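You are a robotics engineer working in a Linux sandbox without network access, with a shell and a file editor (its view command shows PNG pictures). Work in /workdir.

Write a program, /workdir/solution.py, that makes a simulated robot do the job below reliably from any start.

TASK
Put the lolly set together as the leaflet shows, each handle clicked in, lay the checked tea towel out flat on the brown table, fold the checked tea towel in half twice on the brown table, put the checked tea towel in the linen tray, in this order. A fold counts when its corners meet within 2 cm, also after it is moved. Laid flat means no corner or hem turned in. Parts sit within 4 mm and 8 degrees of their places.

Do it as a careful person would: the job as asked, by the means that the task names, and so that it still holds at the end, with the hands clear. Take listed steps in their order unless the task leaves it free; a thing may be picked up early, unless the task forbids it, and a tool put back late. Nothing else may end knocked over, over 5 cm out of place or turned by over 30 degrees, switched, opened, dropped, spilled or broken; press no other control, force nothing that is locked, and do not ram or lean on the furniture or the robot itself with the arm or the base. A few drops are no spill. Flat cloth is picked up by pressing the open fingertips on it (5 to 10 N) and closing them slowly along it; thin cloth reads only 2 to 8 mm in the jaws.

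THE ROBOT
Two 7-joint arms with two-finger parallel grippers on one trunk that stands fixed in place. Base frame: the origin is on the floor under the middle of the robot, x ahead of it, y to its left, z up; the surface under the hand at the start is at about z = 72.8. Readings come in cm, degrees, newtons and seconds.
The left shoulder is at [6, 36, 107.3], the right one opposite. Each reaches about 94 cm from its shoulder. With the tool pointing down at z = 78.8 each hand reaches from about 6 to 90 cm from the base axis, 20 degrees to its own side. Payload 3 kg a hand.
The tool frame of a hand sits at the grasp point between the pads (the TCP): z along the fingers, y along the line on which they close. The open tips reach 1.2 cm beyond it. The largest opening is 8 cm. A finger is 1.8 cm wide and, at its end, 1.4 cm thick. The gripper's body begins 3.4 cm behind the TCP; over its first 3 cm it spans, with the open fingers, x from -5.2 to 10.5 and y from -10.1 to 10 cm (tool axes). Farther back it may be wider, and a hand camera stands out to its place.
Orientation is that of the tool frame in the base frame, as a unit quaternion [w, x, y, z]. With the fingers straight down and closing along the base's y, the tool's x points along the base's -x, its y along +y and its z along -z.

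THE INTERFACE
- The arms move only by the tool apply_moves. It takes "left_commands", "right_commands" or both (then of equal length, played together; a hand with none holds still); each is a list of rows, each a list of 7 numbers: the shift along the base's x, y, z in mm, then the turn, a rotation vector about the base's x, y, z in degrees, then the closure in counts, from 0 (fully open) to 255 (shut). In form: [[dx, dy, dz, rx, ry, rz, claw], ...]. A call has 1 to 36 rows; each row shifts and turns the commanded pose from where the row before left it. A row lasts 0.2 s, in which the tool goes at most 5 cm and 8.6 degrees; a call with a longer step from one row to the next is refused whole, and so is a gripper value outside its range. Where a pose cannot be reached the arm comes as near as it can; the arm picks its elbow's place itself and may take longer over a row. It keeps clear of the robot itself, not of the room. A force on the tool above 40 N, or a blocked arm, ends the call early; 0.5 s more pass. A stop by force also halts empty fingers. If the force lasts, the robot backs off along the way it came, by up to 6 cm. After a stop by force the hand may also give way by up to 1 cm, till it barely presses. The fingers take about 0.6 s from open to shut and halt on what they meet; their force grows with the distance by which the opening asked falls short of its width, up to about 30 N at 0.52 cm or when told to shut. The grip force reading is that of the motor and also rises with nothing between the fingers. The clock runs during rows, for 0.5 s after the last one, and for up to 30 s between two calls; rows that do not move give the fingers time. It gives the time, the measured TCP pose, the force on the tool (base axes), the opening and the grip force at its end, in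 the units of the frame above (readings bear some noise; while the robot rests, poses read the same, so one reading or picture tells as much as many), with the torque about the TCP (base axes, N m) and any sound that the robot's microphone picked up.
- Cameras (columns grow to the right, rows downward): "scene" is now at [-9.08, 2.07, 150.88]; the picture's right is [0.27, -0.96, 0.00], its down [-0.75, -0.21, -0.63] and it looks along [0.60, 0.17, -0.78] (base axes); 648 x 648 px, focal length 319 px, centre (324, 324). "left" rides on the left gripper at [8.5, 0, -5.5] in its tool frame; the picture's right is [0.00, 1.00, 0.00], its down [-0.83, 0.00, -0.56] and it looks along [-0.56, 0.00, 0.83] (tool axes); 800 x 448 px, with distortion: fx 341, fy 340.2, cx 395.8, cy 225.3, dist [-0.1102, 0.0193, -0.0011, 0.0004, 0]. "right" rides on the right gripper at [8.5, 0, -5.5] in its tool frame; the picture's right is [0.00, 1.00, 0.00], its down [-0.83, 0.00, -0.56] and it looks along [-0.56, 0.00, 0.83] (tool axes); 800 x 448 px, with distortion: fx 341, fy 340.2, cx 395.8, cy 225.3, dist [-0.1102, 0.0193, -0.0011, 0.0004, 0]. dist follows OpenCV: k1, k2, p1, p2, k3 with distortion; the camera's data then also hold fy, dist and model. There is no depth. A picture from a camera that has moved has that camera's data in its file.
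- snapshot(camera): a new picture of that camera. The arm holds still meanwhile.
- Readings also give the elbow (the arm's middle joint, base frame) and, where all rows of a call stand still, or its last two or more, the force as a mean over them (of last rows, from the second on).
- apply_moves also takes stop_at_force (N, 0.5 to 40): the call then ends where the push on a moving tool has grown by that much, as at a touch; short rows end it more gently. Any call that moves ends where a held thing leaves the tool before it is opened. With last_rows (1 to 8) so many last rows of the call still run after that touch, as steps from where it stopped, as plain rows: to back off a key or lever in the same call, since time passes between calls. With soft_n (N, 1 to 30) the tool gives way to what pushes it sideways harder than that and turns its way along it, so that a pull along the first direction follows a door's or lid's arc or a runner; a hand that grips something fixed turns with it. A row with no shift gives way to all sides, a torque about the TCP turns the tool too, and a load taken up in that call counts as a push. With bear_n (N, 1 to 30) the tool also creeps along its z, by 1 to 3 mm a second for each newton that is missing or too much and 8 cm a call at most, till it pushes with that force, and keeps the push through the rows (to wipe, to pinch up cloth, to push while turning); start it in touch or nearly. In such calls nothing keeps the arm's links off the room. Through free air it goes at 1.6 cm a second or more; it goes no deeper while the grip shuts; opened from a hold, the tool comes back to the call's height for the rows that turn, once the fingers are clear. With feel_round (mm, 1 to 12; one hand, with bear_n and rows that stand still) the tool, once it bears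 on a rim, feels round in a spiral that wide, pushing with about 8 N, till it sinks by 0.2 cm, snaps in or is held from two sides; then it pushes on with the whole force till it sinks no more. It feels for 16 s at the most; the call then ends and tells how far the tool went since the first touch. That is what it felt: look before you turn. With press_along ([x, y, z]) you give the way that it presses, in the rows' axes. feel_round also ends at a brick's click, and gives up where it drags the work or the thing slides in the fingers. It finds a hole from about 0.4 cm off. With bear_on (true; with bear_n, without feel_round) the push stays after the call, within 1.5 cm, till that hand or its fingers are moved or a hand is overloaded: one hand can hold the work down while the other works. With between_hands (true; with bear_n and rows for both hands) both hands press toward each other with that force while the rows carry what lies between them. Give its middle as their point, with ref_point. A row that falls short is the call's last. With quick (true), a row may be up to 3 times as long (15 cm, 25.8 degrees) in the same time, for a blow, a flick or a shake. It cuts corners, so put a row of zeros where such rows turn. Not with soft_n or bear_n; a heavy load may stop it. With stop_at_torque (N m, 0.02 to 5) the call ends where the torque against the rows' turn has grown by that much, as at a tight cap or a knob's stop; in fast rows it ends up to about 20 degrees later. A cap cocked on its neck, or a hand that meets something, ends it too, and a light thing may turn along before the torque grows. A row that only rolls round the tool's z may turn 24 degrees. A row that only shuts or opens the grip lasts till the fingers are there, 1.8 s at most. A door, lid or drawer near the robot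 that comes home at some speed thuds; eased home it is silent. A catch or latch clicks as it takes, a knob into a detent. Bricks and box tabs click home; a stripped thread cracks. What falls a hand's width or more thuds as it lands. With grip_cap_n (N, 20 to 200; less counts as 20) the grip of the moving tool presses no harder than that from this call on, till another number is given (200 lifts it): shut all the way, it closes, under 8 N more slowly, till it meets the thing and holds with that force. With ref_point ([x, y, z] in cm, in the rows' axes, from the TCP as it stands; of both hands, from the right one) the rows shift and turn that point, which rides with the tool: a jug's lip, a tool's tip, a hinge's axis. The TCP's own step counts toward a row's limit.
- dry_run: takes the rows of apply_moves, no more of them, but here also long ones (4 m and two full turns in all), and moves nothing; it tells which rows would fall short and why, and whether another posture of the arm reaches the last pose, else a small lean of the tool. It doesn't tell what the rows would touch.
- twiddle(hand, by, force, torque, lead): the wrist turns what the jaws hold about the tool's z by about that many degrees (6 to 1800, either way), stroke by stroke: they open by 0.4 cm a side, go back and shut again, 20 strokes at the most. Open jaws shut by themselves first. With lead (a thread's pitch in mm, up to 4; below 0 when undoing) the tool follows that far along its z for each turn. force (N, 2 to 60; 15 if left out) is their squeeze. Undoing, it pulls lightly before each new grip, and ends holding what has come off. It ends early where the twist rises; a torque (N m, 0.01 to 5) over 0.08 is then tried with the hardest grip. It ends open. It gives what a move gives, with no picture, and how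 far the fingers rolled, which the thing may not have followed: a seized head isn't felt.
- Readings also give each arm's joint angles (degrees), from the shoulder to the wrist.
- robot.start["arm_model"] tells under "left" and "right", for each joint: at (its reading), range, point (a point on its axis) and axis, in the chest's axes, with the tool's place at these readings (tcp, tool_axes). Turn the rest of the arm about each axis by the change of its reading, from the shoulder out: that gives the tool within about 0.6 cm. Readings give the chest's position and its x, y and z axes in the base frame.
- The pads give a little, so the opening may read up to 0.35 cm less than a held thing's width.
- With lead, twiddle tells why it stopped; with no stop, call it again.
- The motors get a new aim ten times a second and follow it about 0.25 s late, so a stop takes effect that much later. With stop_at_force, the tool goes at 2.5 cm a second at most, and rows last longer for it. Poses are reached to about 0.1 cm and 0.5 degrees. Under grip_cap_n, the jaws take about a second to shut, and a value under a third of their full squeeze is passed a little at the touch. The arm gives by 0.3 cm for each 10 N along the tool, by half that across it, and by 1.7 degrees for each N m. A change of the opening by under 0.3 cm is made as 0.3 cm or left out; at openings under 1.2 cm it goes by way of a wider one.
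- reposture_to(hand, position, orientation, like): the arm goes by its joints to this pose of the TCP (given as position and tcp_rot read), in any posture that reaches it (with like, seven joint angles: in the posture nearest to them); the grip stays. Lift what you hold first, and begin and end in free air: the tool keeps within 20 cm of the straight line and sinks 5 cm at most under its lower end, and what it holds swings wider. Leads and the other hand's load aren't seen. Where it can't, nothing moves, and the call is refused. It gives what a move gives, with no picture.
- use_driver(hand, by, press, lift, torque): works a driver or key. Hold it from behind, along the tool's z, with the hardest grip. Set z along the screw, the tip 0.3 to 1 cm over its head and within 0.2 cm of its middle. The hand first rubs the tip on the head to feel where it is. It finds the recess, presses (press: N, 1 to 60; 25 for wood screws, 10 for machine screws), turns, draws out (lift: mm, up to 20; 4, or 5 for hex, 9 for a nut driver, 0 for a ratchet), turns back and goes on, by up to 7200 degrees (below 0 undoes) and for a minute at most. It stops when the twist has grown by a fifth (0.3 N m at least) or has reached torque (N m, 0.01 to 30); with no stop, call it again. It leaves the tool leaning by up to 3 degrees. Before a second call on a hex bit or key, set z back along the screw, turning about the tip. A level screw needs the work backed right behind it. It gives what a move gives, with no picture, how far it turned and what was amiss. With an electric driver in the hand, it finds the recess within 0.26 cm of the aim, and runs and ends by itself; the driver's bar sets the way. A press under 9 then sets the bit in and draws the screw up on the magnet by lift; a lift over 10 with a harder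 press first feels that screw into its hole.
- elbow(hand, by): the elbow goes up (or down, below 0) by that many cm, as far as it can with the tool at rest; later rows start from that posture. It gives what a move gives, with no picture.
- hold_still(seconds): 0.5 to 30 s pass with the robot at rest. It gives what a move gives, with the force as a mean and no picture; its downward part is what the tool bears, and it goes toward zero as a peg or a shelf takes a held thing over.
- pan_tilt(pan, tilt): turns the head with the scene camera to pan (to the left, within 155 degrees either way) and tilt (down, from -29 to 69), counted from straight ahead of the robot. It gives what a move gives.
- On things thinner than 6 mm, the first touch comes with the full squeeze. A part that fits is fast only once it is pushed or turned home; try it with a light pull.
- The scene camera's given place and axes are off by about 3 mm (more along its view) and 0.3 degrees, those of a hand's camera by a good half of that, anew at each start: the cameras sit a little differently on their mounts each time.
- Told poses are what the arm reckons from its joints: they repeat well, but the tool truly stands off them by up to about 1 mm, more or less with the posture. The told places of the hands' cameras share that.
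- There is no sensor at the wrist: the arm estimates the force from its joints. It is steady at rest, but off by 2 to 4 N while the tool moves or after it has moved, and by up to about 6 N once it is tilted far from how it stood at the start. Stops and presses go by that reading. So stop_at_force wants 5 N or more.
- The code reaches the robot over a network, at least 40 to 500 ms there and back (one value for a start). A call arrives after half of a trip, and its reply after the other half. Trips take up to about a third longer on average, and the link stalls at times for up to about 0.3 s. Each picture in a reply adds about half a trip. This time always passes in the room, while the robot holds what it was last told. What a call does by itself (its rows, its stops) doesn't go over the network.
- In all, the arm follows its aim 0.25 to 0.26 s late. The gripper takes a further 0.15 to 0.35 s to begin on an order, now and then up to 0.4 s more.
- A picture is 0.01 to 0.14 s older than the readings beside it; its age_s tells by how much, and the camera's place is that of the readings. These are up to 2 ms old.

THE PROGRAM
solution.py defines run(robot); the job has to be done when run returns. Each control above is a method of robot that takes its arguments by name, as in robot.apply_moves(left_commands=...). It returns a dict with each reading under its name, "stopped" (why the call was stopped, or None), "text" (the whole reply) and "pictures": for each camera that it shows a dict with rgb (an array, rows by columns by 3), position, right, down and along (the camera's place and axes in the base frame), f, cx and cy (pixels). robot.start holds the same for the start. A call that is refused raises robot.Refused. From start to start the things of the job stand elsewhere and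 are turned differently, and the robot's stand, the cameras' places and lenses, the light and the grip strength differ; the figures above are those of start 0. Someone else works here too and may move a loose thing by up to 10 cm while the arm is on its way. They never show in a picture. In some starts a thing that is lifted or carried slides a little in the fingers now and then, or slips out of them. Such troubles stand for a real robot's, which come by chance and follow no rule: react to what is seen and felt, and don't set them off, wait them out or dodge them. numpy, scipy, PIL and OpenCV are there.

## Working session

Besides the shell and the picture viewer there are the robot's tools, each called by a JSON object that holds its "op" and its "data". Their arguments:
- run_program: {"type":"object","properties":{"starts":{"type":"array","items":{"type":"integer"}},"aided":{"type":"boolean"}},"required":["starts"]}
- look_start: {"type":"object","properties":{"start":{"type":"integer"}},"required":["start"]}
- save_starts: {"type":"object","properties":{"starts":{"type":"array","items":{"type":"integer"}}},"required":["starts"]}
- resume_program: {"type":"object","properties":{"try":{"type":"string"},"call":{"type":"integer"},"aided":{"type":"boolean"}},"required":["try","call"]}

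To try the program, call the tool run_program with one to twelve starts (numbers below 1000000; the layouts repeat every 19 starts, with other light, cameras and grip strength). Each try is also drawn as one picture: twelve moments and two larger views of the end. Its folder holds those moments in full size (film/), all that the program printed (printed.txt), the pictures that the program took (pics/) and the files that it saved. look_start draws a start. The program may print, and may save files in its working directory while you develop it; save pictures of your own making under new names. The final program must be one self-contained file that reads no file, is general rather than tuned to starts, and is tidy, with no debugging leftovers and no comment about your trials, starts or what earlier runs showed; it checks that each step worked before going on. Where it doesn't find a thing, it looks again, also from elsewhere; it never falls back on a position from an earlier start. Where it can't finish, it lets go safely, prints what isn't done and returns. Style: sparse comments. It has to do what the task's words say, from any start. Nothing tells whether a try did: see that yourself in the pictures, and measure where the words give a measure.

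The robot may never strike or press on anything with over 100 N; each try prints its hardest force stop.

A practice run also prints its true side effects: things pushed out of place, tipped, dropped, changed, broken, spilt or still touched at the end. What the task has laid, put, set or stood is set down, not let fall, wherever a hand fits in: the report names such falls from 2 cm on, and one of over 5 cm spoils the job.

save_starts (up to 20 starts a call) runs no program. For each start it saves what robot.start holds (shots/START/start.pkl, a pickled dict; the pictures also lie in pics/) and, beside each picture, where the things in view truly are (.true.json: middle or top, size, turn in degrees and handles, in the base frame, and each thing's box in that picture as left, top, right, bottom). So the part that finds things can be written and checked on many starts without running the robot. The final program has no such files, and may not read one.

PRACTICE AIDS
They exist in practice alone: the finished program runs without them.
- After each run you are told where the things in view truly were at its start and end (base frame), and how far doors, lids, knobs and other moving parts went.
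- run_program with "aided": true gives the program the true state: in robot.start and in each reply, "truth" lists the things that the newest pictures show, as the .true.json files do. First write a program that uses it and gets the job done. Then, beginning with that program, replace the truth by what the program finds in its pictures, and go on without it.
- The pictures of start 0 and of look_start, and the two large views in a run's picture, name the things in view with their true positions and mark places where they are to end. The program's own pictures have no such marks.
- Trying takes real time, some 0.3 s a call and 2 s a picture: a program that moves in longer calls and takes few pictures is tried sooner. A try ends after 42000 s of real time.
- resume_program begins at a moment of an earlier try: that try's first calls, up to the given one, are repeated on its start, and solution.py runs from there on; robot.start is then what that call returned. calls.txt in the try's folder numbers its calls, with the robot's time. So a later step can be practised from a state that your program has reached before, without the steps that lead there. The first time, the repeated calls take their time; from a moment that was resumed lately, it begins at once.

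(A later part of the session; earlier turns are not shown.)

```bash
cd /workdir && cat dev/fake.py dev/fk2.py dev/m26.py dev/m15.py; nproc; free -g | head -2
```

```text
from tools import *
import lib
class FakeRobot:
    class Refused(Exception): pass
    def __init__(s,st):
        s.start=pickle.load(open(f'/workdir/shots/{st}/start.pkl','rb')); s.arms={h:Arm(s.start,h) for h in HANDS}
        s.q={h:np.array(s.start[h+'_joint angles']) for h in HANDS}; s.T={h:read_pose(s.start,h) for h in HANDS}; s.w={h:8 for h in HANDS}; s.t=0; s.floor={h:0 for h in HANDS}; s.rep=0
    def snapshot(s,camera): return s.start
    def reply(s):
        r=dict(stopped=None,text='',clock=s.t); lib.CALLS[1]=s.t
        for h in HANDS:
            x,y,z,w=Rotation.from_matrix(s.T[h][:3,:3]).as_quat()
            r.update({h+'_position':s.T[h][:3,3],h+'_tcp_rot':[w,x,y,z],h+'_gripper_width':max(s.w[h],s.floor[h]),h+'_wrist_force':[0,0,0],h+'_finger_force':20,h+'_joint angles':s.q[h]})
        return r
    def apply_moves(s,**k):
        for h in HANDS:
            for r in k.get(h+'_commands',[]):
                n=len(k[h+'_commands'])
                s.T[h]=frame(s.T[h][:3,3]+np.array(r[:3])/10,cv2.Rodrigues(np.radians(r[3:6]))[0]@s.T[h][:3,:3]); s.w[h]=8*(1-r[6]/255)
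                q,sl=s.arms[h].solve(s.T[h],s.q[h],rounds=8); s.q[h]=q[0]
        s.t+=.2*n+.8; return s.reply()
    def reposture_to(s,hand,position,orientation,like):
        s.q[hand]=np.array(like); s.t+=3; s.rep+=1; return s.reply()
    def hold_still(s,seconds): return s.reply()
def fake_room(st):
    rig=Rig(FakeRobot(st)); room=load_room(f'01[45]_start{st}',rig); room.park(); return room
from fake import *
lib.LOGFILE[0]=open('/dev/null','w')
lib.tell=lib.true=lib.errs=lambda *a:None; lib.PAR={}
class O:
    def __init__(s,*a): pass
    def corner_like(s,tip,inward,w): return Corner(tip,inward,90)
    def span(s,c,d): return c.tip+d*c.inward,5
    def square(s,t,i): return t
    def reach(s,t,i): return 0
lib.Outline=O
def pr(s,h,g,*a): s.move(h,g); return False
Rig.probe=pr
lib.locate_tray=lambda room:room.park()
def take(s,hand,part,grasp,joints):
    s.room.travel({hand:backed(s.pick_pose(part,grasp),10)},{hand:joints}); s.rig.move(hand,s.pick_pose(part,grasp)); s.room.carried[hand]=part.shape,inverse(part.pose)@s.rig.pose(hand)
Assembly.take=take
def ready(st,shift=(0,0,0)):
    room=fake_room(st); room.loose=[]; rig=room.rig; rig.robot.floor={h:.2 for h in HANDS}
    for t in [room.table]+room.things(): t.pose=shifted(t.pose,np.array(shift,float))
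    A=Assembly(room); room.seated={k:Thing(s,A.seat(k)) for k,(s,_) in enumerate(SEATS)}
    for _ in range(3):
        if not A.make_room(): break
        room.park()
    room.tray=Thing(TRAY_WALLS,room.tray.pose); room.rim=room.rim_site(); room.heap=np.zeros((0,3))
    return room
def real(run):
    d=load_room(run).d; r=FakeRobot(0); r.start.update(d['start']); r.arms={h:Arm(r.start,h) for h in HANDS}
    r.q={h:np.array(r.start[h+'_joint angles']) for h in HANDS}; r.T={h:read_pose(r.start,h) for h in HANDS}
    rig=Rig(r); rig.mounts=d['mounts']; room=load_room(run,rig); room.park(); r.floor={h:.2 for h in HANDS}
    room.tray=Thing(TRAY_WALLS,room.tray.pose); room.rim=room.rim_site(); room.heap=np.zeros((0,3)); return room
FakeRobot.dry_run=lambda s,**k:dict(text='every row is in reach')
O.bound=lambda s,t,*w:t
from fk2 import *
out=[]
def lg(*a):
    t=' '.join(map(str,a))
    if a[0]=='pinch': out.append(str([l for l,_ in a[-2]]))
    elif 'escape' in t or 'NO ' in t or 'MISSED' in t or 'WIPE' in t: out.append(t.strip()[:4])
lib.log=lg
lib.true=lambda S,t,*a: out.append(t.split('] ')[1]) if t.startswith('DOWN') else out.append(t[-3:]) if t.startswith('STRIP') else None
for st in map(int,sys.argv[1:]):
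    room=ready(st,eval(os.environ.get('SH','(0,0,0)'))); S=Spreading(room); F=Flattening(room); out.clear(); t0=time.time()
    c=apply(S.site,CORNERS+(S.near+SHORT/2)*X+.2*Z); I=inwards_of(c)
    o=O(); o.area=LONG*SHORT; o.corners=lambda b:[Corner(*x,90) for x in zip(c,I)]
    def cross():
        h=S.take_any(o); out.append(h[0]+str(norm(c-S.tips(h)).argmin())); S.release([h])
    def lay():
        S.take_corner('left',c[3],I[3],7); S.take_corner('right',c[2],I[2],7); S.lay_out()
    for f in (cross,lay,lambda:F.iron(c)):
      try: out.append('|'); f(); room.park()
      except Failure as e: out.append(str(e)); S.held.clear(); room.park()
    print(st,round(S.near-S.edge,1),*out,round(time.time()-t0),flush=True)
from fake import *
lib.LOGFILE[0]=open('/dev/null','w')
lib.tell=lib.true=lib.errs=lambda *a:None; lib.PAR={}
class O:
    def __init__(s,*a): pass
    def corner_like(s,tip,inward,w): return Corner(tip,inward,90)
    def span(s,c,d): return c.tip+d*c.inward,5
    def square(s,t,i): return t
    def reach(s,t,i): return 0
lib.Outline=O; O.bound=lambda s,t,*w:t; FakeRobot.dry_run=lambda s,**k:dict(text="")
def pr(s,h,g,*a): s.move(h,g); return False
Rig.probe=pr; Rim.check_packet=lambda *a:None
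lib.locate_tray=lambda room:room.park()
def take(s,hand,part,grasp,joints):
    s.room.travel({hand:backed(s.pick_pose(part,grasp),10)},{hand:joints}); s.rig.move(hand,s.pick_pose(part,grasp)); s.room.carried[hand]=part.shape,inverse(part.pose)@s.rig.pose(hand)
Assembly.take=take
for st in map(int,sys.argv[1:]):
    t0=time.time()
    room=fake_room(st); room.loose=[]; rig=room.rig; rig.robot.floor={h:.2 for h in HANDS}; out=[]
    A=Assembly(room); room.seated={k:Thing(s,A.seat(k)) for k,(s,_) in enumerate(SEATS)}
    for _ in range(3):
        if not A.make_room(): break
        out.append('M'); room.park()
    room.tray=Thing(TRAY_WALLS,room.tray.pose); home=room.tray.pose; room.rim=room.rim_site()
    S=Folding(room); R=Rim(room); out.append(f'rim{room.rim[:2,3].round()} free {Thing(LANE,room.rim).distance(room.stand.skin).min():.0f},{Thing(LANE,room.rim).distance(room.block.skin).min():.0f},{Thing(SHEET,S.site).distance(room.stand.skin).min():.0f}')
    lib.log=lambda *a: setattr(lib,'LAST',a) or out.append(' '.join(str(np.round(x,1) if not isinstance(x,(str,list)) else x) for x in a)) if a[0] in('berth','PARK escape') or a[0]=='fold options' and min(a[1],default=9e9)>1e9 else None
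    pinch=S.pinch; carry=S.carry; follow=R.follow
    rb=lambda:room.room_between({x:rig.joints(x) for x in HANDS})
    ln=lambda:'/'.join(f'{angle_between(rig.pose(h)[:3,2],-Z):.0f}' for h in HANDS)
    def p2(g,*a):
        pinch(g,*a); out.append(f'P{ln()}<{rb():.0f}>')
    def c2(*a,**k):
        carry(*a,**k); out.append((ln() if ln()!='0/0' else '')+(f'<{rb():.0f}>' if rb()<4 else '.'))
    def f2(*a,**k):
        follow(*a,**k); c=min(clearance(room.solids(h,rig.pose(h)),room.obstacles(room.tray)) for h in HANDS)
        if c<2.5 or rb()<2: out.append(f'!{a[-1][:2]}{c:.1f}<{rb():.0f}>')
    S.pinch=p2; S.carry=c2; R.follow=f2
    try:
        R.room.rim=room.rim_site(); _,c=Spreading(room).close_ups(apply(S.site,CORNERS))
        side,hm=S.near_end(S.check_half(S.fold_once(c))); out.append(f'slide{np.round(gap(side,room.rim))}'); side=R.fold_again(side,hm); R.draw_out(side); b=R.berth(); room.park(); slide_tray(room,b@frame(R=rot(Z,90)))
        R.lay_in(b); room.park(); slide_tray(room,home)
    except Failure as e:
        import traceback; out.append('FAIL '+str(e)[:20]+str([f.name for f in traceback.extract_tb(e.__traceback__)][1:])+str([rig.place(h).round() for h in HANDS]))
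    print(st,' '.join(out),round(time.time()-t0),flush=True)
2
               total        used        free      shared  buff/cache   available
Mem:               3           0           3           0           0           3
```

```bash
cd /workdir && cat src/22_lolly.py
```

```text
# ---------------------------------------------------------------- the lolly set

class Assembly:
    """The right hand picks each part, the left holds it while the right takes it anew, the right sets it in."""

    def __init__(self, room):
        self.room, self.rig = room, room.rig
        self.misses, self.put_aside, self.pressed = [], [], set()

    def run(self):
        troubled = False
        for _ in range(24):
            try:
                if troubled:
                    self.recover()
                troubled, pictures = False, self.survey()
                if self.straighten(pictures):
                    continue
                if len(self.room.seated) == len(SEATS) and not self.make_room():
                    return
                for index in range(len(SEATS)):
                    if index not in self.room.seated:
                        self.fill(index)
            except Failure as trouble:
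                log("TROUBLE", trouble)  #D
                troubled = True
        raise Failure("the lolly set is not complete")

    def seat(self, index):
        return self.room.stand.pose @ SEATS[index][1]

    def survey(self):
        room = self.room
        pictures = room.look_at("right", self.misses[-1][:3, 3], 30, (60, -60)) if self.misses else []
        for across, distance, yaws in ((-31, 50, (45, 0, -45)), (-8, 46, (60, 15)), (-45, 42, (20, -25)), (-31, 40, (75, -70))):
            pictures += room.look_at("right", apply(room.table.pose, [24, across, 0]), distance, yaws)
            if not room.felt:
                room.feel_table(pictures)
            self.take_stock(pictures)
            log("stock", list(room.seated), " ".join(f"{t.shape.name[0]}{np.round(t.middle[:2], 1)}{angle_between(t.pose[:3, 2], Z):.0f}{'L' * t.leaning}" for t in [room.stand, room.block] + room.loose if t), room.z)  #D
            dump(room, f"room{CALLS[0]}.pkl")  #D
            if room.stand and len(room.loose) + len(room.seated) == len(SEATS):
                break
        if room.stand is None:
            raise Failure("the lolly stand was not found")
        return pictures

    def take_stock(self, pictures):
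        room = self.room
        if room.stand and fit(room.stand, [(p, hiders(p, room.things())) for p in pictures], (0.6, 0.6, 0, 0, 0, 3)) < 0.6:
            room.stand = None
        room.block, room.loose, room.seated = None, [], {}
        room.stand = room.stand or find(STAND, pictures, room.table, room.things())
        if room.stand is None:
            return
        room.stand.pose[2, 3] = room.z
        room.block = find(BLOCK, pictures, room.table, room.things())
        expected = [Thing(shape, self.seat(k)) for k, (shape, _) in enumerate(SEATS)]
        for index in reversed(range(len(SEATS))):
            if coverage(expected[index], pictures, room.things()) > 0.55:
                room.seated[index] = expected[index]
        for index in reversed(range(len(SEATS))):
            part = None if index in room.seated else find(SEATS[index][0], pictures, room.table, room.things())
            if part:
                room.loose.append(part)

    def straighten(self, pictures):
        """Sets a part right that leans in its place or has not been pressed home; tells whether there was one."""
        room, rig = self.room, self.rig
        for index, part in room.seated.items():
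            if part.shape is HANDLE or part.shape is MOULD and index + 3 not in room.seated:
                seen = Thing(part.shape, part.pose)
                fit(seen, [(p, hiders(p, room.things(part))) for p in pictures], (0, 0, 0, 5, 8, 0),
                    frame(at_height(part.middle, room.z + 4), part.pose[:3, :3]), (8, 5, 3))
                log("  lean", index, gap(seen.pose, part.pose)[1])  #D
                grasp = SETTINGS[part.shape][0]
                setting = self.setting_pose(index, grasp.pose, grasp.width + 1.6)
                loose = part.shape is HANDLE and index not in self.pressed
                if setting and (loose or gap(seen.pose, part.pose)[1] > 5.5):
                    rig.asked["right"] = grasp.width + (3.6 if part.shape is HANDLE else 2.2)
                    room.travel({"right": shifted(setting[0], 6 * Z)}, {"right": setting[1]})
                    if rig.probe("right", shifted(setting[0], 0.3 * Z), 0.5, 8):
                        raise Failure(f"the fingers met something on the way to a {part.shape.name}")
                    rig.clicked = False
                    rig.grip("right", grasp.opening)
                    self.close_on("right", part, grasp)
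                    if loose:
                        self.pressed.add(index)
                        with contextlib.suppress(Failure):
                            self.click(index, setting[0])
                    self.let_go("right", 1.0)
                    return True
        return False

    def make_room(self):
        """Slides the finished set aside if it stands where the towel is to lie; tells whether it did."""
        room, rig, stand = self.room, self.rig, self.room.stand
        load = [stand, *room.seated.values()]
        sheet, lane = Thing(SHEET, room.towel_site(load)), Thing(LANE, room.rim_site(load))
        rim = stand.skin[np.abs(STAND.skin[:, 2] - 1) < 0.45]
        now = min(sheet.distance(rim).min(), lane.distance(rim).min() + 3)
        log("room", now)  #D
        if now > 9:
            return False
        others = [t for t in room.things() if t not in load]
        points, moves = skin_of(others), []
        for x, y, turn in itertools.product(range(-30, 21, 2), range(-40, 1, 2), (0, 12, -12, 24, -24)):
            pose = frame(stand.pose[:3, 3] + [x, y, 0], rot(Z, turn) @ stand.pose[:3, :3])
            there = apply(pose @ inverse(stand.pose), rim)
            free = min(sheet.distance(there).min(), lane.distance(there).min() + 3, 12)
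            if free > now + 2 and room.rim_distance(there).min() > 2.5:
                cost = np.hypot(x, y) + abs(turn) / 5 - 4 * free
                moves += [(cost, blend(stand.pose, pose, 0.5), pose), (cost + 3, shifted(pose, [-0.2 * x, -0.8 * y, 0]), pose)]
        plans = sorted((plan for g in SHIFTS[STAND] for plan in self.pick_plans("right", stand, [g])), key=lambda plan: plan[0])
        for _, bend, pose in sorted(moves, key=lambda move: move[0]):
            steps = [blend(a, b, share) @ inverse(stand.pose) for a, b in ((stand.pose, bend), (bend, pose))
                     for share in np.linspace(0.2, 1, 5)]
            if min(clearance(others, apply(step, rim)) for step in steps) < min(1.2, clearance(others, rim)):
                continue
            for plan in plans:
                tools = [step @ stand.pose @ plan[3].pose for step in steps]
                joints, slack = rig.arms["right"].solve(tools + [backed(tools[-1], 9)], plan[4])
                if slack.min() > 6 and all(min(clearance(hand_parts(t, OPEN), points), room.arm_room("right", q, points)) > 0.6
                                           for t, q in zip(tools, joints)):
                    self.take(*plan[1:])
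                    hold = room.carried.pop("right")[1]
                    log("slide stand", stand.middle, pose[:3, 3], gap(pose, stand.pose))  #D
                    rig.move("right", [shifted(p @ hold, 0.1 * Z) for p in (stand.pose, bend, pose)], speed=0.8, turn=2.0)
                    stand.pose = rig.pose("right") @ inverse(hold)
                    self.reseat()
                    self.let_go("right", 1.4)
                    return True
        return False

    def fill(self, index):
        shape = SEATS[index][0]
        settings = [g for g in SETTINGS[shape] if self.setting_pose(index, g.pose, g.width)]
        if not settings:
            raise Failure(f"the place of a {shape.name} is out of reach")
        relays = [Grasp(r.pose, r.width, r.cost + self.next_grasp(r, settings)[0]) for r in RELAYS[shape]]
        parts = [part for part in self.room.loose if part.shape is shape]
        plans = [plan for part in parts for plan in self.pick_plans("right", part, PICKS[shape], relays)]
        if min((plan[0] for plan in plans), default=np.inf) > 1.0 + 0.5 * (shape is not HANDLE) + 0.4 * len(self.put_aside):
            shifts = [plan for part in parts for hand in HANDS for plan in self.pick_plans(hand, part, SHIFTS[shape])]
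            if not shifts:
                raise Failure(f"no {shape.name} is within reach")
            self.pick(*min(shifts, key=lambda plan: plan[0])[1:])
            raise Failure(f"a {shape.name} has to be put down where there is more room")
        log("fill", index, "cost", min(plans, key=lambda plan: plan[0])[0])  #D
        self.pick(*min(plans, key=lambda plan: plan[0])[1:])
        self.hand_over("right", relays)
        self.hand_over("left", settings)
        self.insert(index)
        self.put_aside.clear()

    @staticmethod
    def next_grasp(held, choices):
        """The best grasp for the second hand beside the first, with its cost."""
        best = (np.inf, None)
        for grasp in sorted(choices, key=lambda g: g.cost):
            if grasp.cost >= best[0]:
                break
            cost = grasp.cost + tightness(hand_gap(held.pose, held.width, grasp.pose, grasp.width), 1.0)
            if cost < best[0]:
                best = cost, grasp
        return best

    def pick_plans(self, hand, part, choices, relays=None):
        room, arm = self.room, self.rig.arms[hand]
        picks = [g for g in choices if (part.pose @ g.pose)[2, 2] < (-0.6 if relays else -0.45)]
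        tools = [self.pick_pose(part, g) for g in picks]
        if not picks:
            return []
        joints, slack = arm.solve(tools)
        slack = np.minimum(slack, arm.solve([backed(t, 10) for t in tools], joints)[1])
        points, plans = room.obstacles(part), []
        costs = [g.cost + max(20 - s, 0) / 30 + 0.4 * sum(np.less(gap(tool, miss), (1.5, 20)).all() for miss in self.misses)
                 for g, s, tool in zip(picks, slack, tools)]
        for k in np.argsort(costs):
            if slack[k] < 4 or any(plan[0] <= costs[k] for plan in plans):
                continue
            parts = [p for back in (0, 3, 6, 10) for p in hand_parts(backed(tools[k], back), picks[k].opening)]
            free = min(clearance(parts, points), parts[2].lowest - room.z, room.arm_room(hand, joints[k], points))
            if gap(tools[k], part.pose @ picks[k].pose)[0] > 0.9 or free > 0 and clearance(parts, part.skin) < 0.15:
                continue
            cost = costs[k] + tightness(free, 1.2) + 0.5 * (clearance(parts, room.heap) < 0)
            if np.isfinite(cost) and relays:
                cost += self.next_grasp(picks[k], relays)[0]
            if np.isfinite(cost):
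                plans.append((cost, hand, part, picks[k], joints[k]))
        return plans

    def pick_pose(self, part, grasp):
        tool = part.pose @ grasp.pose
        lowest = min(f.lowest for f in fingers(tool, grasp.opening))
        return shifted(tool, max(0.0, self.room.z + 0.15 - lowest) * Z)

    def take(self, hand, part, grasp, joints):
        room, rig = self.room, self.rig
        log("  pick", hand, part.middle, grasp.pose[:3, 3], grasp.pose[:3, 2], grasp.width)  #D
        rig.asked[hand] = grasp.opening
        self.misses.append(self.pick_pose(part, grasp))
        room.travel({hand: backed(self.pick_pose(part, grasp), 10), OTHER[hand]: room.home(OTHER[hand])}, {hand: joints})
        planned = part.middle
        for back in (2.5, 0.0):
            picture = rig.look(hand)
            share = fit(part, [(picture, hiders(picture, room.things()))],
                        (0.4, 0.4, 0.2, 5, 5, 5) if part.leaning else (0.6, 0.6, 0.03, 0, 0, 6), reaches=(14, 8, 4, 3))
            log("  pick look", round(share, 2), part.middle - planned)  #D
            if share < (0.58 - 0.03 * min(len(self.misses), 5) if back else 0.3) or norm(planned - part.middle) > 0.9:
                raise Failure(f"a {part.shape.name} is not where it was")
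            tool = backed(self.pick_pose(part, grasp), back)
            rig.probe(hand, tool, 0.5, 8)
            if not rig.is_at(hand, tool, 0.4):
                raise Failure(f"the fingers met something on the way to a {part.shape.name}")
        self.close_on(hand, part, grasp)
        self.misses.pop()

    def pick(self, hand, part, grasp, joints):
        room, rig = self.room, self.rig
        self.take(hand, part, grasp, joints)
        room.loose.remove(part)
        if clearance([room.stand], part.skin) < 0.5:
            # The stand's sides are open, and a part may reach under its top.
            points = skin_of(room.solids(hand, rig.pose(hand)))
            away = max((2.5 * heading(a) for a in range(0, 360, 20)), key=lambda by: clearance(room.things(), points + by))
            room.go({hand: shifted(rig.pose(hand), away + 0.1 * Z)}, speed=0.6)
        room.go({hand: shifted(rig.pose(hand), 2 * Z)}, speed=1.0)

    def close_on(self, hand, part, grasp):
        width = self.rig.grip(hand, 0.0)
        log("  closed", hand, width, grasp.width, self.rig.force(hand))  #D
        if not max(grasp.width - 0.5, 0.05) < width < grasp.span + 0.4:
            self.rig.grip(hand, grasp.opening)
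            raise Failure(f"the {hand} hand did not get hold of a {part.shape.name}")
        self.room.carried[hand] = part.shape, inverse(part.pose) @ self.rig.pose(hand)

    def watch(self, hand, pictures):
        """Finds how the part truly sits in the hand, where it may have slid or turned."""
        room, rig = self.room, self.rig
        shape, hold = room.carried[hand]
        tool = pictures[0].tool
        views = [(p, hiders(p, room.things()) + hand_parts(rig.pose(OTHER[p.camera]), rig.opening(OTHER[p.camera])))
                 for p in pictures]
        note('watch', hand=hand, shape=shape.name, hold=hold, n=len(pictures), poses={h: rig.pose(h) for h in HANDS}, openings={h: rig.opening(h) for h in HANDS}, things=[(t.shape.name, t.pose) for t in room.things()])  #D
        fits = []
        for x, z, turn in itertools.product((0, 0.7, -0.7), (0, 0.7, -0.5), (0, 18, -18)):
            part = Thing(shape, tool @ twist([x, 0, z, 0, turn, 0]) @ inverse(hold))
            share = fit(part, views, (0.3, 0.08, 0.3, 1.5, 6, 1.5), tool, (14, 8, 5, 3), shape is MOULD)
            length = sum(match_outline(part, picture, 3, others)[3] for picture, others in views)
            fits.append(((share - 0.15) * length * (1 - np.dot(gap(part.pose @ hold, tool), (1 / 8, 1 / 80))), share, part))
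            if fits[0][1] > 0.72:
                break
        _, top, best = max(fits, key=lambda f: f[0])
        if top < 0.4:
            raise Failure(f"the {shape.name} is not to be seen in the {hand} hand")
        slip = inverse(tool) @ best.pose @ hold  #D
        log("  watch", hand, round(top, 2), slip[:3, 3], rotvec(slip[:3, :3]))  #D
        room.carried[hand] = shape, inverse(best.pose) @ tool
        return best

    def meeting(self, giver, shape, holds):
        """A pose of the part, low over the middle of the table, at which both hands reach their holds with ease."""
        room, rig = self.room, self.rig
        spots, rim, free = room.free_spots((44, 78), (-26, 24))
        ground = (0.45 * np.maximum(20 - rim, 0) + 0.35 * np.maximum(8 - free, 0) + 0.05 * norm(spots[:, :2] - [56, 0])
                  + 0.05 * norm((spots - rig.place(giver))[:, :2]))
        left, right = holds["left"][:3, 2], holds["right"][:3, 2]
        level = aim((0, 0, 0), -Z, Y)[:3, :3] @ aim((0, 0, 0), right + left + 1e-3, right - left)[:3, :3].T
        body = skin_of([p for h in HANDS for back in (0, 5, 10) for p in hand_parts(backed(holds[h], back), 5.0)])
        body = 1.5 * np.unique(np.round((np.vstack([body, shape.skin]) - shape.middle) / 1.5), axis=0)
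        relief, poses, costs = room.relief(), [], []
        for yaw, pitch, roll in itertools.product((0, 20, -20, 40, -40), (0, 18, -18, 36), (0, 15, -15)):
            R = rot(Z, yaw) @ rot(Y, -pitch) @ rot(X, roll) @ level
            low = (body @ R.T)[body @ R[2] < 9]
            heights = (relief(spots[:, None] + low) - low[:, 2]).max(1)
            here = ground + heights + 0.02 * (abs(yaw) + abs(pitch) + abs(roll))
            for _ in range(5):
                k = here.argmin()
                poses.append(frame(spots[k] + heights[k] * Z - R @ shape.middle, R))
                costs.append(here[k])
                here[norm(spots - spots[k]) < 9] = np.inf
        costs, joints, withdrawn = np.array(costs), {}, {}
        for hand in HANDS:
            tools = [pose @ holds[hand] for pose in poses]
            joints[hand], slack = rig.arms[hand].solve(tools)
            withdrawn[hand], spare = rig.arms[hand].solve([backed(t, 13) for t in tools], joints[hand])
            slack = np.minimum(slack, spare)
            costs += np.where(slack < 8, np.inf, 0.3 * np.maximum(22 - slack, 0))
            costs += 0.01 * np.abs(joints[hand] - rig.joints(hand)).max(1)
        points = room.obstacles()
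        for k in np.argsort(costs)[:np.isfinite(costs).sum()]:
            chosen = {h: joints[h][k] for h in HANDS}
            if min(room.room_between(chosen), *(room.arm_room(h, q[h][k], points) for h in HANDS for q in (joints, withdrawn))) > 2:
                return poses[k], chosen
        raise Failure("the hands find no place to meet")

    def hand_over(self, giver, choices):
        room, rig, taker = self.room, self.rig, OTHER[giver]
        shape, hold = room.carried[giver]
        _, grasp = self.next_grasp(Grasp(hold, rig.opening(giver), 0), choices)
        if grasp is None:
            raise Failure(f"the {shape.name} leaves no room for the {taker} hand")
        pose, joints = self.meeting(giver, shape, {giver: hold, taker: grasp.pose})
        log("  meet", giver, round(_, 2), apply(pose, shape.middle) - room.z * Z, "rim", round(room.rim_distance(pose[None, :3, 3])[0]), grasp.pose[:3, 3], grasp.pose[:3, 2])  #D
        rig.asked[taker] = grasp.opening
        room.travel({giver: pose @ hold, taker: backed(pose @ grasp.pose, 13)}, joints)
        room.go({taker: backed(pose @ grasp.pose, 6)}, speed=2.0)
        part = self.watch(giver, [rig.look(giver), rig.look(taker)])
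        tool = part.pose @ grasp.pose
        if hand_gap(rig.pose(giver), rig.opening(giver), tool, grasp.width) < 0.05:
            raise Failure(f"the {shape.name} has slid too far in the {giver} hand")
        room.go({taker: backed(tool, 2)}, speed=2.0, settle=0)
        if rig.probe(taker, tool, 0.5, 8) and not rig.is_at(taker, tool, 0.3):
            raise Failure(f"the {taker} hand met something on the way to the {shape.name}")
        self.close_on(taker, part, grasp)
        rig.grip(giver, rig.opening(giver) + 2 * JAW_ROOM)
        del room.carried[giver]
        room.go({giver: backed(rig.pose(giver), 13)}, speed=2.5)

    def setting_pose(self, index, hold, width):
        """The easiest tool pose, with its joints, that puts a part held in this way in its seat."""
        room, arm = self.room, self.rig.arms["right"]
        tools = [self.seat(index) @ turn @ hold for turn in symmetries(SEATS[index][0])]
        joints, slack = arm.solve(tools)
        slack = np.minimum(slack, arm.solve([shifted(t, 9 * Z) for t in tools], joints)[1])
        points, costs = room.obstacles(room.seated.get(index)), []
        for tool, q, s in zip(tools, joints, slack):
            free = min(room.hand_room(hand_parts(tool, width + 1.0), points), room.arm_room("right", q, points))
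            costs.append(np.inf if s < 3 else tightness(free, 0.8) + max(25 - s, 0) / 20
                         + np.abs(q - self.rig.joints("right")).max() / 600)
        k = int(np.argmin(costs))
        return (tools[k], joints[k]) if np.isfinite(costs[k]) else None

    def follow_stand(self, picture, others):
        room, before = self.room, self.room.stand.pose
        views = [(picture, hiders(picture, room.things() + others))]
        share = fit(room.stand, views, (0.4, 0.4, 0, 0, 0, 2), reaches=(12, 6, 4, 3))
        log("  stand", round(share, 2), room.stand.pose[:3, 3] - before[:3, 3], gap(room.stand.pose, before)[1])  #D
        if share < 0.45:
            raise Failure("the stand is not where it was")
        self.reseat()

    def reseat(self):
        for index, part in self.room.seated.items():
            part.pose = self.seat(index)

    def insert(self, index):
        room, rig = self.room, self.rig
        shape, hold = room.carried["right"]
        setting = self.setting_pose(index, hold, rig.opening("right"))
        if setting is None:
            raise Failure(f"the {shape.name} cannot be set in as it is held")
        turn = inverse(self.seat(index)) @ setting[0] @ inverse(hold)

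        def goal(height):
            return shifted(self.seat(index) @ turn @ room.carried["right"][1], height * Z)

        room.travel({"right": goal(DEPTHS[shape] + 2.2), "left": room.home("left")}, {"right": setting[1]})
        for height in (DEPTHS[shape] + 0.9, DEPTHS[shape] + 0.4):
            picture = rig.look("right")
            self.follow_stand(picture, [self.watch("right", [picture])])
            room.go({"right": goal(height)}, speed=1.0)
        rig.clicked = False
        blocked = rig.probe("right", goal(0.4), 0.5, 8) and not rig.is_at("right", goal(0.4), 0.6)
        log("  in", rig.place("right") - goal(0)[:3, 3], rig.force("right"), blocked)  #D
        if blocked:
            rig.send({"right": [rig.row("right")] * 2}, bear_n=8, feel_round=5, press_along=[0, 0, -1])
            log("  felt", rig.place("right") - goal(0)[:3, 3], extra(rig))  #D
            if rig.place("right")[2] > goal(DEPTHS[shape] - 1.2)[2, 3]:
                raise Failure(f"the {shape.name} does not go into its place")
        if shape is HANDLE:
            self.click(index, self.seat(index) @ turn @ hold)
        elif not rig.probe("right", goal(-1.0), 0.12, 7) or abs(rig.place("right")[2] - goal(0)[2, 3]) > 0.55:
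            raise Failure(f"the {shape.name} does not sit in its place")
        log("  home", rig.place("right") - goal(0)[:3, 3], rig.force("right"), extra(rig)[:12])  #D
        self.let_go("right", 1.0)
        room.seated[index] = Thing(shape, self.seat(index))

    def click(self, index, home):
        """Presses a handle home; where it stays cocked in its mould, the fingers let it settle and take it anew."""
        rig = self.rig
        for force in (28, 31, 34):
            if rig.place("right")[2] > home[2, 3] + 0.6 and not rig.clicked:
                rig.send({"right": [rig.row("right")] * 2}, bear_n=force - 4, feel_round=4, press_along=[0, 0, -1])
                log("  felt plug", rig.place("right") - home[:3, 3], extra(rig))  #D
            if not rig.clicked:
                rig.move("right", shifted(rig.pose("right"), -2.8 * Z), speed=0.12, stop_at_force=force)
            if not rig.clicked:
                log("  no click", rig.place("right") - home[:3, 3], extra(rig))  #D
                rig.grip("right", rig.opening("right") + 1.2)
                rig.move("right", shifted(home, 0.4 * Z), speed=0.3)
                rig.grip("right", 0.0)
            if rig.clicked:
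                return self.pressed.add(index)
        raise Failure("a handle did not click in")

    def let_go(self, hand, by):
        self.rig.grip(hand, min(self.rig.opening(hand) + by, OPEN))
        self.room.carried.pop(hand, None)
        self.room.go({hand: backed(self.rig.pose(hand), 9)}, speed=2.0)

    def put_down(self, hand):
        """Sets the part in a hand on a free place of the table, as nearly at rest as the hold allows."""
        room, rig = self.room, self.rig
        shape, hold = room.carried[hand]
        stances = []
        for rest, turn, share in itertools.product(shape.rests, symmetries(shape), np.linspace(0, 1, 7)):
            tool = rest @ turn @ hold
            tilt = share * angle_between(tool[:3, 2], -Z)
            tool = frame(R=rot(np.cross(tool[:3, 2], -Z), tilt)) @ tool
            part = Thing(shape, tool @ inverse(hold))
            tool = shifted(tool, -at_height(part.middle, part.lowest))
            *tips, body = hand_parts(tool, rig.opening(hand) + 1.0)
            if min(body.lowest - 0.8, *(tip.lowest + 0.3 for tip in tips)) > 0 and tool[2, 2] < -0.45:
                stances.append((tilt + 20 * tool[2, 2], tool))
        stance = min(stances, key=lambda s: s[0], default=(0, down(TIP * Z)))[1]
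        spots, rim, free = room.free_spots((38, 70), (-58, 12))
        worth = np.minimum(free, 13) + 2 * np.minimum(rim, 10) - 0.05 * norm(spots[:, :2] - [52, -25])
        worth -= np.maximum(rig.arms[hand].span(spots) - 70, 0) + np.maximum(rig.arms["right"].span(spots) - 66, 0) / 2
        worth -= sum(np.maximum(6 - norm(spots - spot) / 2, 0) for spot in self.put_aside)
        tools = [frame(spot, rot(Z, yaw)) @ stance for spot in spots[np.argsort(-worth)[:60:4]] for yaw in range(0, 360, 20)]
        joints, slack = rig.arms[hand].solve(tools)
        points = room.obstacles()
        costs = np.array([tightness(clearance(hand_parts(t, OPEN), points), 3.0) for t in tools]) + np.arange(len(tools)) / 200
        for k in np.argsort(costs + np.maximum(25 - slack, 0) / 20 + (np.abs(joints - rig.joints(hand)).max(1) / 120) ** 2):
            if slack[k] > 4 and np.isfinite(costs[k]) and room.arm_room(hand, joints[k], points) > 1:
                room.travel({hand: shifted(tools[k], 3 * Z), OTHER[hand]: room.home(OTHER[hand])}, {hand: joints[k]})
                rig.probe(hand, shifted(tools[k], -1.0 * Z), 0.3, 6)
                self.put_aside.append(rig.place(hand))
                log("  put down", hand, tools[k][:3, 3], rig.place(hand), tools[k][:3, 2])  #D
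                return self.let_go(hand, 4.0)
        raise Failure(f"there is no room to put the {shape.name} down")

    def recover(self):
        room, rig = self.room, self.rig
        rig.rest()
        holders = [hand for hand in room.carried if rig.opening(hand) > 0.06][:1]
        room.carried = {hand: room.carried[hand] for hand in holders}
        for hand in set(HANDS) - set(holders):
            if rig.asked[hand] == 0:
                rig.grip(hand, rig.opening(hand) + 2 * JAW_ROOM)
            rig.move(hand, backed(rig.pose(hand), 8), speed=2.0)
        for hand in holders:
            if room.hand_room(room.solids(hand, rig.pose(hand)), room.obstacles()) < 1:
                rig.move(hand, shifted(rig.pose(hand), 5 * Z), speed=1.5)
            self.put_down(hand)
        room.park()
        room.find_furniture()


def tightness(room, enough):
    return np.inf if room < 0.12 else 2 * max(1 - room / enough, 0) ** 2
```

```bash
cd /workdir && ls old | tail -3 && diff -rq src old/src_115; grep -h "SHORT" runs/115_start*/log.txt | cut -c1-330 | awk 'NR%9==0' | head -6; echo; cut -c1-220 runs/116_start*/log.txt | head -30; cat dev/tools.py | head -40
```

```text
src_113
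src_114
src_115
[613 1520s 3711r]   SHORT 0 2 [14.1  0.3] [17.1 48.2] [  6.   9.   5.  98.  -1.  73. -33.] [-48.  18.  68.  97. 163. -33. -36.] ow 1 (row 1: joint 5, 6 at its end (1 is at the shoulder); short by 0.7 cm and 7.0 degrees) | stops so far: 2, the hardest at 40 N
[632 1536s 3769r]   SHORT 0 2 [36.4 52.9] [39.9 20.3] [-50.  17.  70.  98. 164. -33. -38.] [  6.   9.   8.  98.  -1.  73. -54.] ow 1 (row 1: joint 5, 6 at its end (1 is at the shoulder); short by 0.2 cm and 5.0 degrees) | stops so far: 2, the hardest at 40 N
[496 1124s 2788r]   SHORT 0 2 [13.9 44.1] [13.3  7.1] [ -76.  -12.   67.  126. -164.  -33.  -72.] [  9.  24.  28.  96. -14.  58. -65.] , approached as far as the arm can: row 14 (row 14: joint 5, 6 at its end (1 is at the shoulder); short by 1.0 cm and 7.0 degrees)
[515 1137s 2848r]   SHORT 0 2 [30.1 28.6] [27.4  1.3] [ -77.   -9.   69.  126. -165.  -33.  -77.] [ 11.  26.  28.  90. -14.  65. -64.] ch, approached as far as the arm can: row 1 (row 1: joint 5, 6 at its end (1 is at the shoulder); short by 0.3 cm and 4.0 degrees)
[536 1232s 3384r]   SHORT 0 3 [53.3 32.1] [ 32.  39.  17.  25. -14.  84. -40.] as far as the arm can: row 2 (row 2: the arm is stretched; short by 0.4 cm and 1.0 degrees) | stops so far: 1, the hardest at 41 N
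[641 1454s 3746r]   SHORT 0 3 [54.5 37.2] [ 23.  39.  34.  29. -26.  78. -38.] right hand out of reach, approached as far as the arm can: row 2 (row 2: the arm is stretched; short by 0.6 cm and 3.0 degrees)

[0 0.0s 6r] [55, 0, 110] [ 26.   9.  11. 102.  -2.  68. -22.]
[0 0.0s 7r] [35, 0, 110] [ 33. -17.  17. 132.   5.  64. -44.]
[0 0.0s 9r] [72, -10, 110] [ 20.  30.   2.  72.  -1.  79. -68.]
[0 0.0s 11r] [30, -28, 108] [ 18. -59.  -0. 164.   0.  75. -72.]
[0 0.0s 13r] [75, -25, 110] [ 14.  16.  -8.  99.  25.  48. -53.]
[0 0.0s 14r] [55, -5, 135] [ 26.   7.   4.  70.   8.  98. -59.]
[0 0.0s 16r] [55, -50, 110] [   5.   -8.  -20.  123.   -3.   65. -104.]
[0 0.0s 18r] [42, -50, 121] [-14. -44.  -8. 143.   1.  62. -21.]
[0 0.0s 20r] [40, 5, 110] [ 12.  -5.  38. 119.   3.  65.   3.]
[0 0.0s 22r] [42, -50, 121] [-13. -44.  -9. 143.   1.  62. -21.]
[0 0.0s 24r] still [-13. -44.  -9. 143.   1.  62. -21.]
[0 0.0s 24r] rep [-23. -43.  -1. 143.   8.  62. -27.] [-23. -43.  -1. 143.   8.  62. -27.] 1.1 0.6 
[0 0.0s 25r] rep [-38. -43.  14. 143.   8.  62. -27.] [-34. -43.   7. 142.  16.  64. -33.] 1.0 0.6 
[0 0.0s 26r] rep [-23. -43.  -1. 143.   8.  62. -27.] [-24. -43.  -0. 143.   9.  62. -27.] 1.1 0.6 
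[0 0.0s 27r] rep [ -80   57  100  126  -93   48 -204] [-85. -55.  66. 114.  76.  59.  58.] 2.8 1.8 
[0 0.0s 28r] at [-85. -57.  80. 126.  92.  47.  46.]
[0 0.0s 28r] sink [-5.55 -4.19 -0.04] [ 0.05  1.22 17.03]
[0 0.0s 30r] rep [  5.  -2.   2. 134.  -3.   5. 104.] [  3.  -2.   4. 134.  -1.   5. 102.] 3.3 2.1 
[0 0.0s 31r] elbow [  3.  -2.   4. 134.  -2.   5. 102.] right hand out of reach, approached as far as the arm can: row 1
[0 0.0s 32r] rep [  5.  -2.   2. 134.  -3.   5. 104.] [-13. -11.  20. 124.   8.  23.  95.] 1.3 0.8 
[0 0.0s 33r] rep [-48  18  68  97 158 -28 -36] [-62. -28.  60. 114.  57.  41.  92.] 2.1 1.2 
[0 0.0s 34r] at [-62. -16.  72. 127.  68.  19.  76.]
[0 0.0s 34r] sink [-0.69 -0.58 -0.04] [0.   0.06 3.58]
[0 0.0s 36r] rep [ 15.  -5.  -1. 131.  39.   7.  95.] [ 12.  -5.   2. 131.  40.   8.  94.] 3.0 1.8 
[0 0.0s 36r] elbow [ 12.  -5.   2. 131.  40.   8.  94.] right hand out of reach, approached as far as the arm can: row 1
[0 0.0s 37r] rep [ 15.  -5.  -1. 131.  39.   7.  95.] [ -2. -12.  12. 121.  24.  24. 110.] 1.4 0.7 
from lib import *
import json,glob,pickle,time,sys,os
np.set_printoptions(precision=2,suppress=True,linewidth=220)
def load(f):
    d=json.load(open(f[:-4]+'.json')); d['rgb']=cv2.imread(f)[...,::-1]
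    cam=os.path.basename(f)[:-4].split('_')[1]
    p=Picture(d,cam)
    if cam!='scene':
        p.tool=p.told@inverse(aim([8.53,0,-5.56],[-.561,0,.828],[0,1,0]))
    return p
class View:
    def __init__(s,pic,box=None,k=1):
        s.pic=pic; s.k=k; x,y,w,h=box or (0,0,pic.width,pic.height); s.o=np.array([x,y])
        M=np.array([[k,0,(-x+.5)*k-.5],[0,k,(-y+.5)*k-.5]],float)
        s.im=cv2.warpAffine(pic.rgb[...,::-1].copy(),M,(int(w*k),int(h*k)),flags=cv2.INTER_CUBIC)
    def px(s,uv): return (np.asarray(uv)-s.o+.5)*s.k-.5
    def line(s,a,b,c=(0,255,0)):
        P=np.linspace(a,b,8)
        if (s.pic.depth(P)<1).any(): return
        cv2.polylines(s.im,[(s.px(s.pic.project(P))*16).astype('i4')],False,c,1,cv2.LINE_AA,4)
    def dots(s,uv,c=(0,255,0),r=1):
        for p in s.px(np.reshape(uv,(-1,2))): cv2.circle(s.im,tuple(int(v) for v in np.round(p)),r,c,-1)
    def box(s,T,lo,hi,c=(0,255,0)):
        C=np.array(list(itertools.product(*zip(lo,hi))),float)
        for i in range(8):
            for j in (1,2,4):
                if not i&j: s.line(apply(T,C[i]),apply(T,C[i|j]),c)
def around(pic,P,w,h,k):
    u,v=pic.project(P); return View(pic,(int(u-w/2),int(v-h/2),w,h),k)
def tile(ims,cols,out='/workdir/dev/a.png'):
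    h=max(i.shape[0] for i in ims); w=max(i.shape[1] for i in ims)
    rows=-(-len(ims)//cols); M=np.zeros((rows*h,cols*w,3),'u1')
    for k,i in enumerate(ims): M[k//cols*h:k//cols*h+i.shape[0],k%cols*w:k%cols*w+i.shape[1]]=i if i.ndim==3 else i[...,None]
    cv2.imwrite(out,M)
def shot(s,cam):
    d=pickle.load(open(f'/workdir/shots/{s}/start.pkl','rb'))
    if cam=='scene': return Picture(d['pictures'][cam],cam)
    p=Picture(d['pictures'][cam],cam); p.tool=read_pose(d,cam); p.opening=d[cam+'_gripper_width']; return p
def show_fit(v,thing,others=(),reach=3):
    p=v.pic
```

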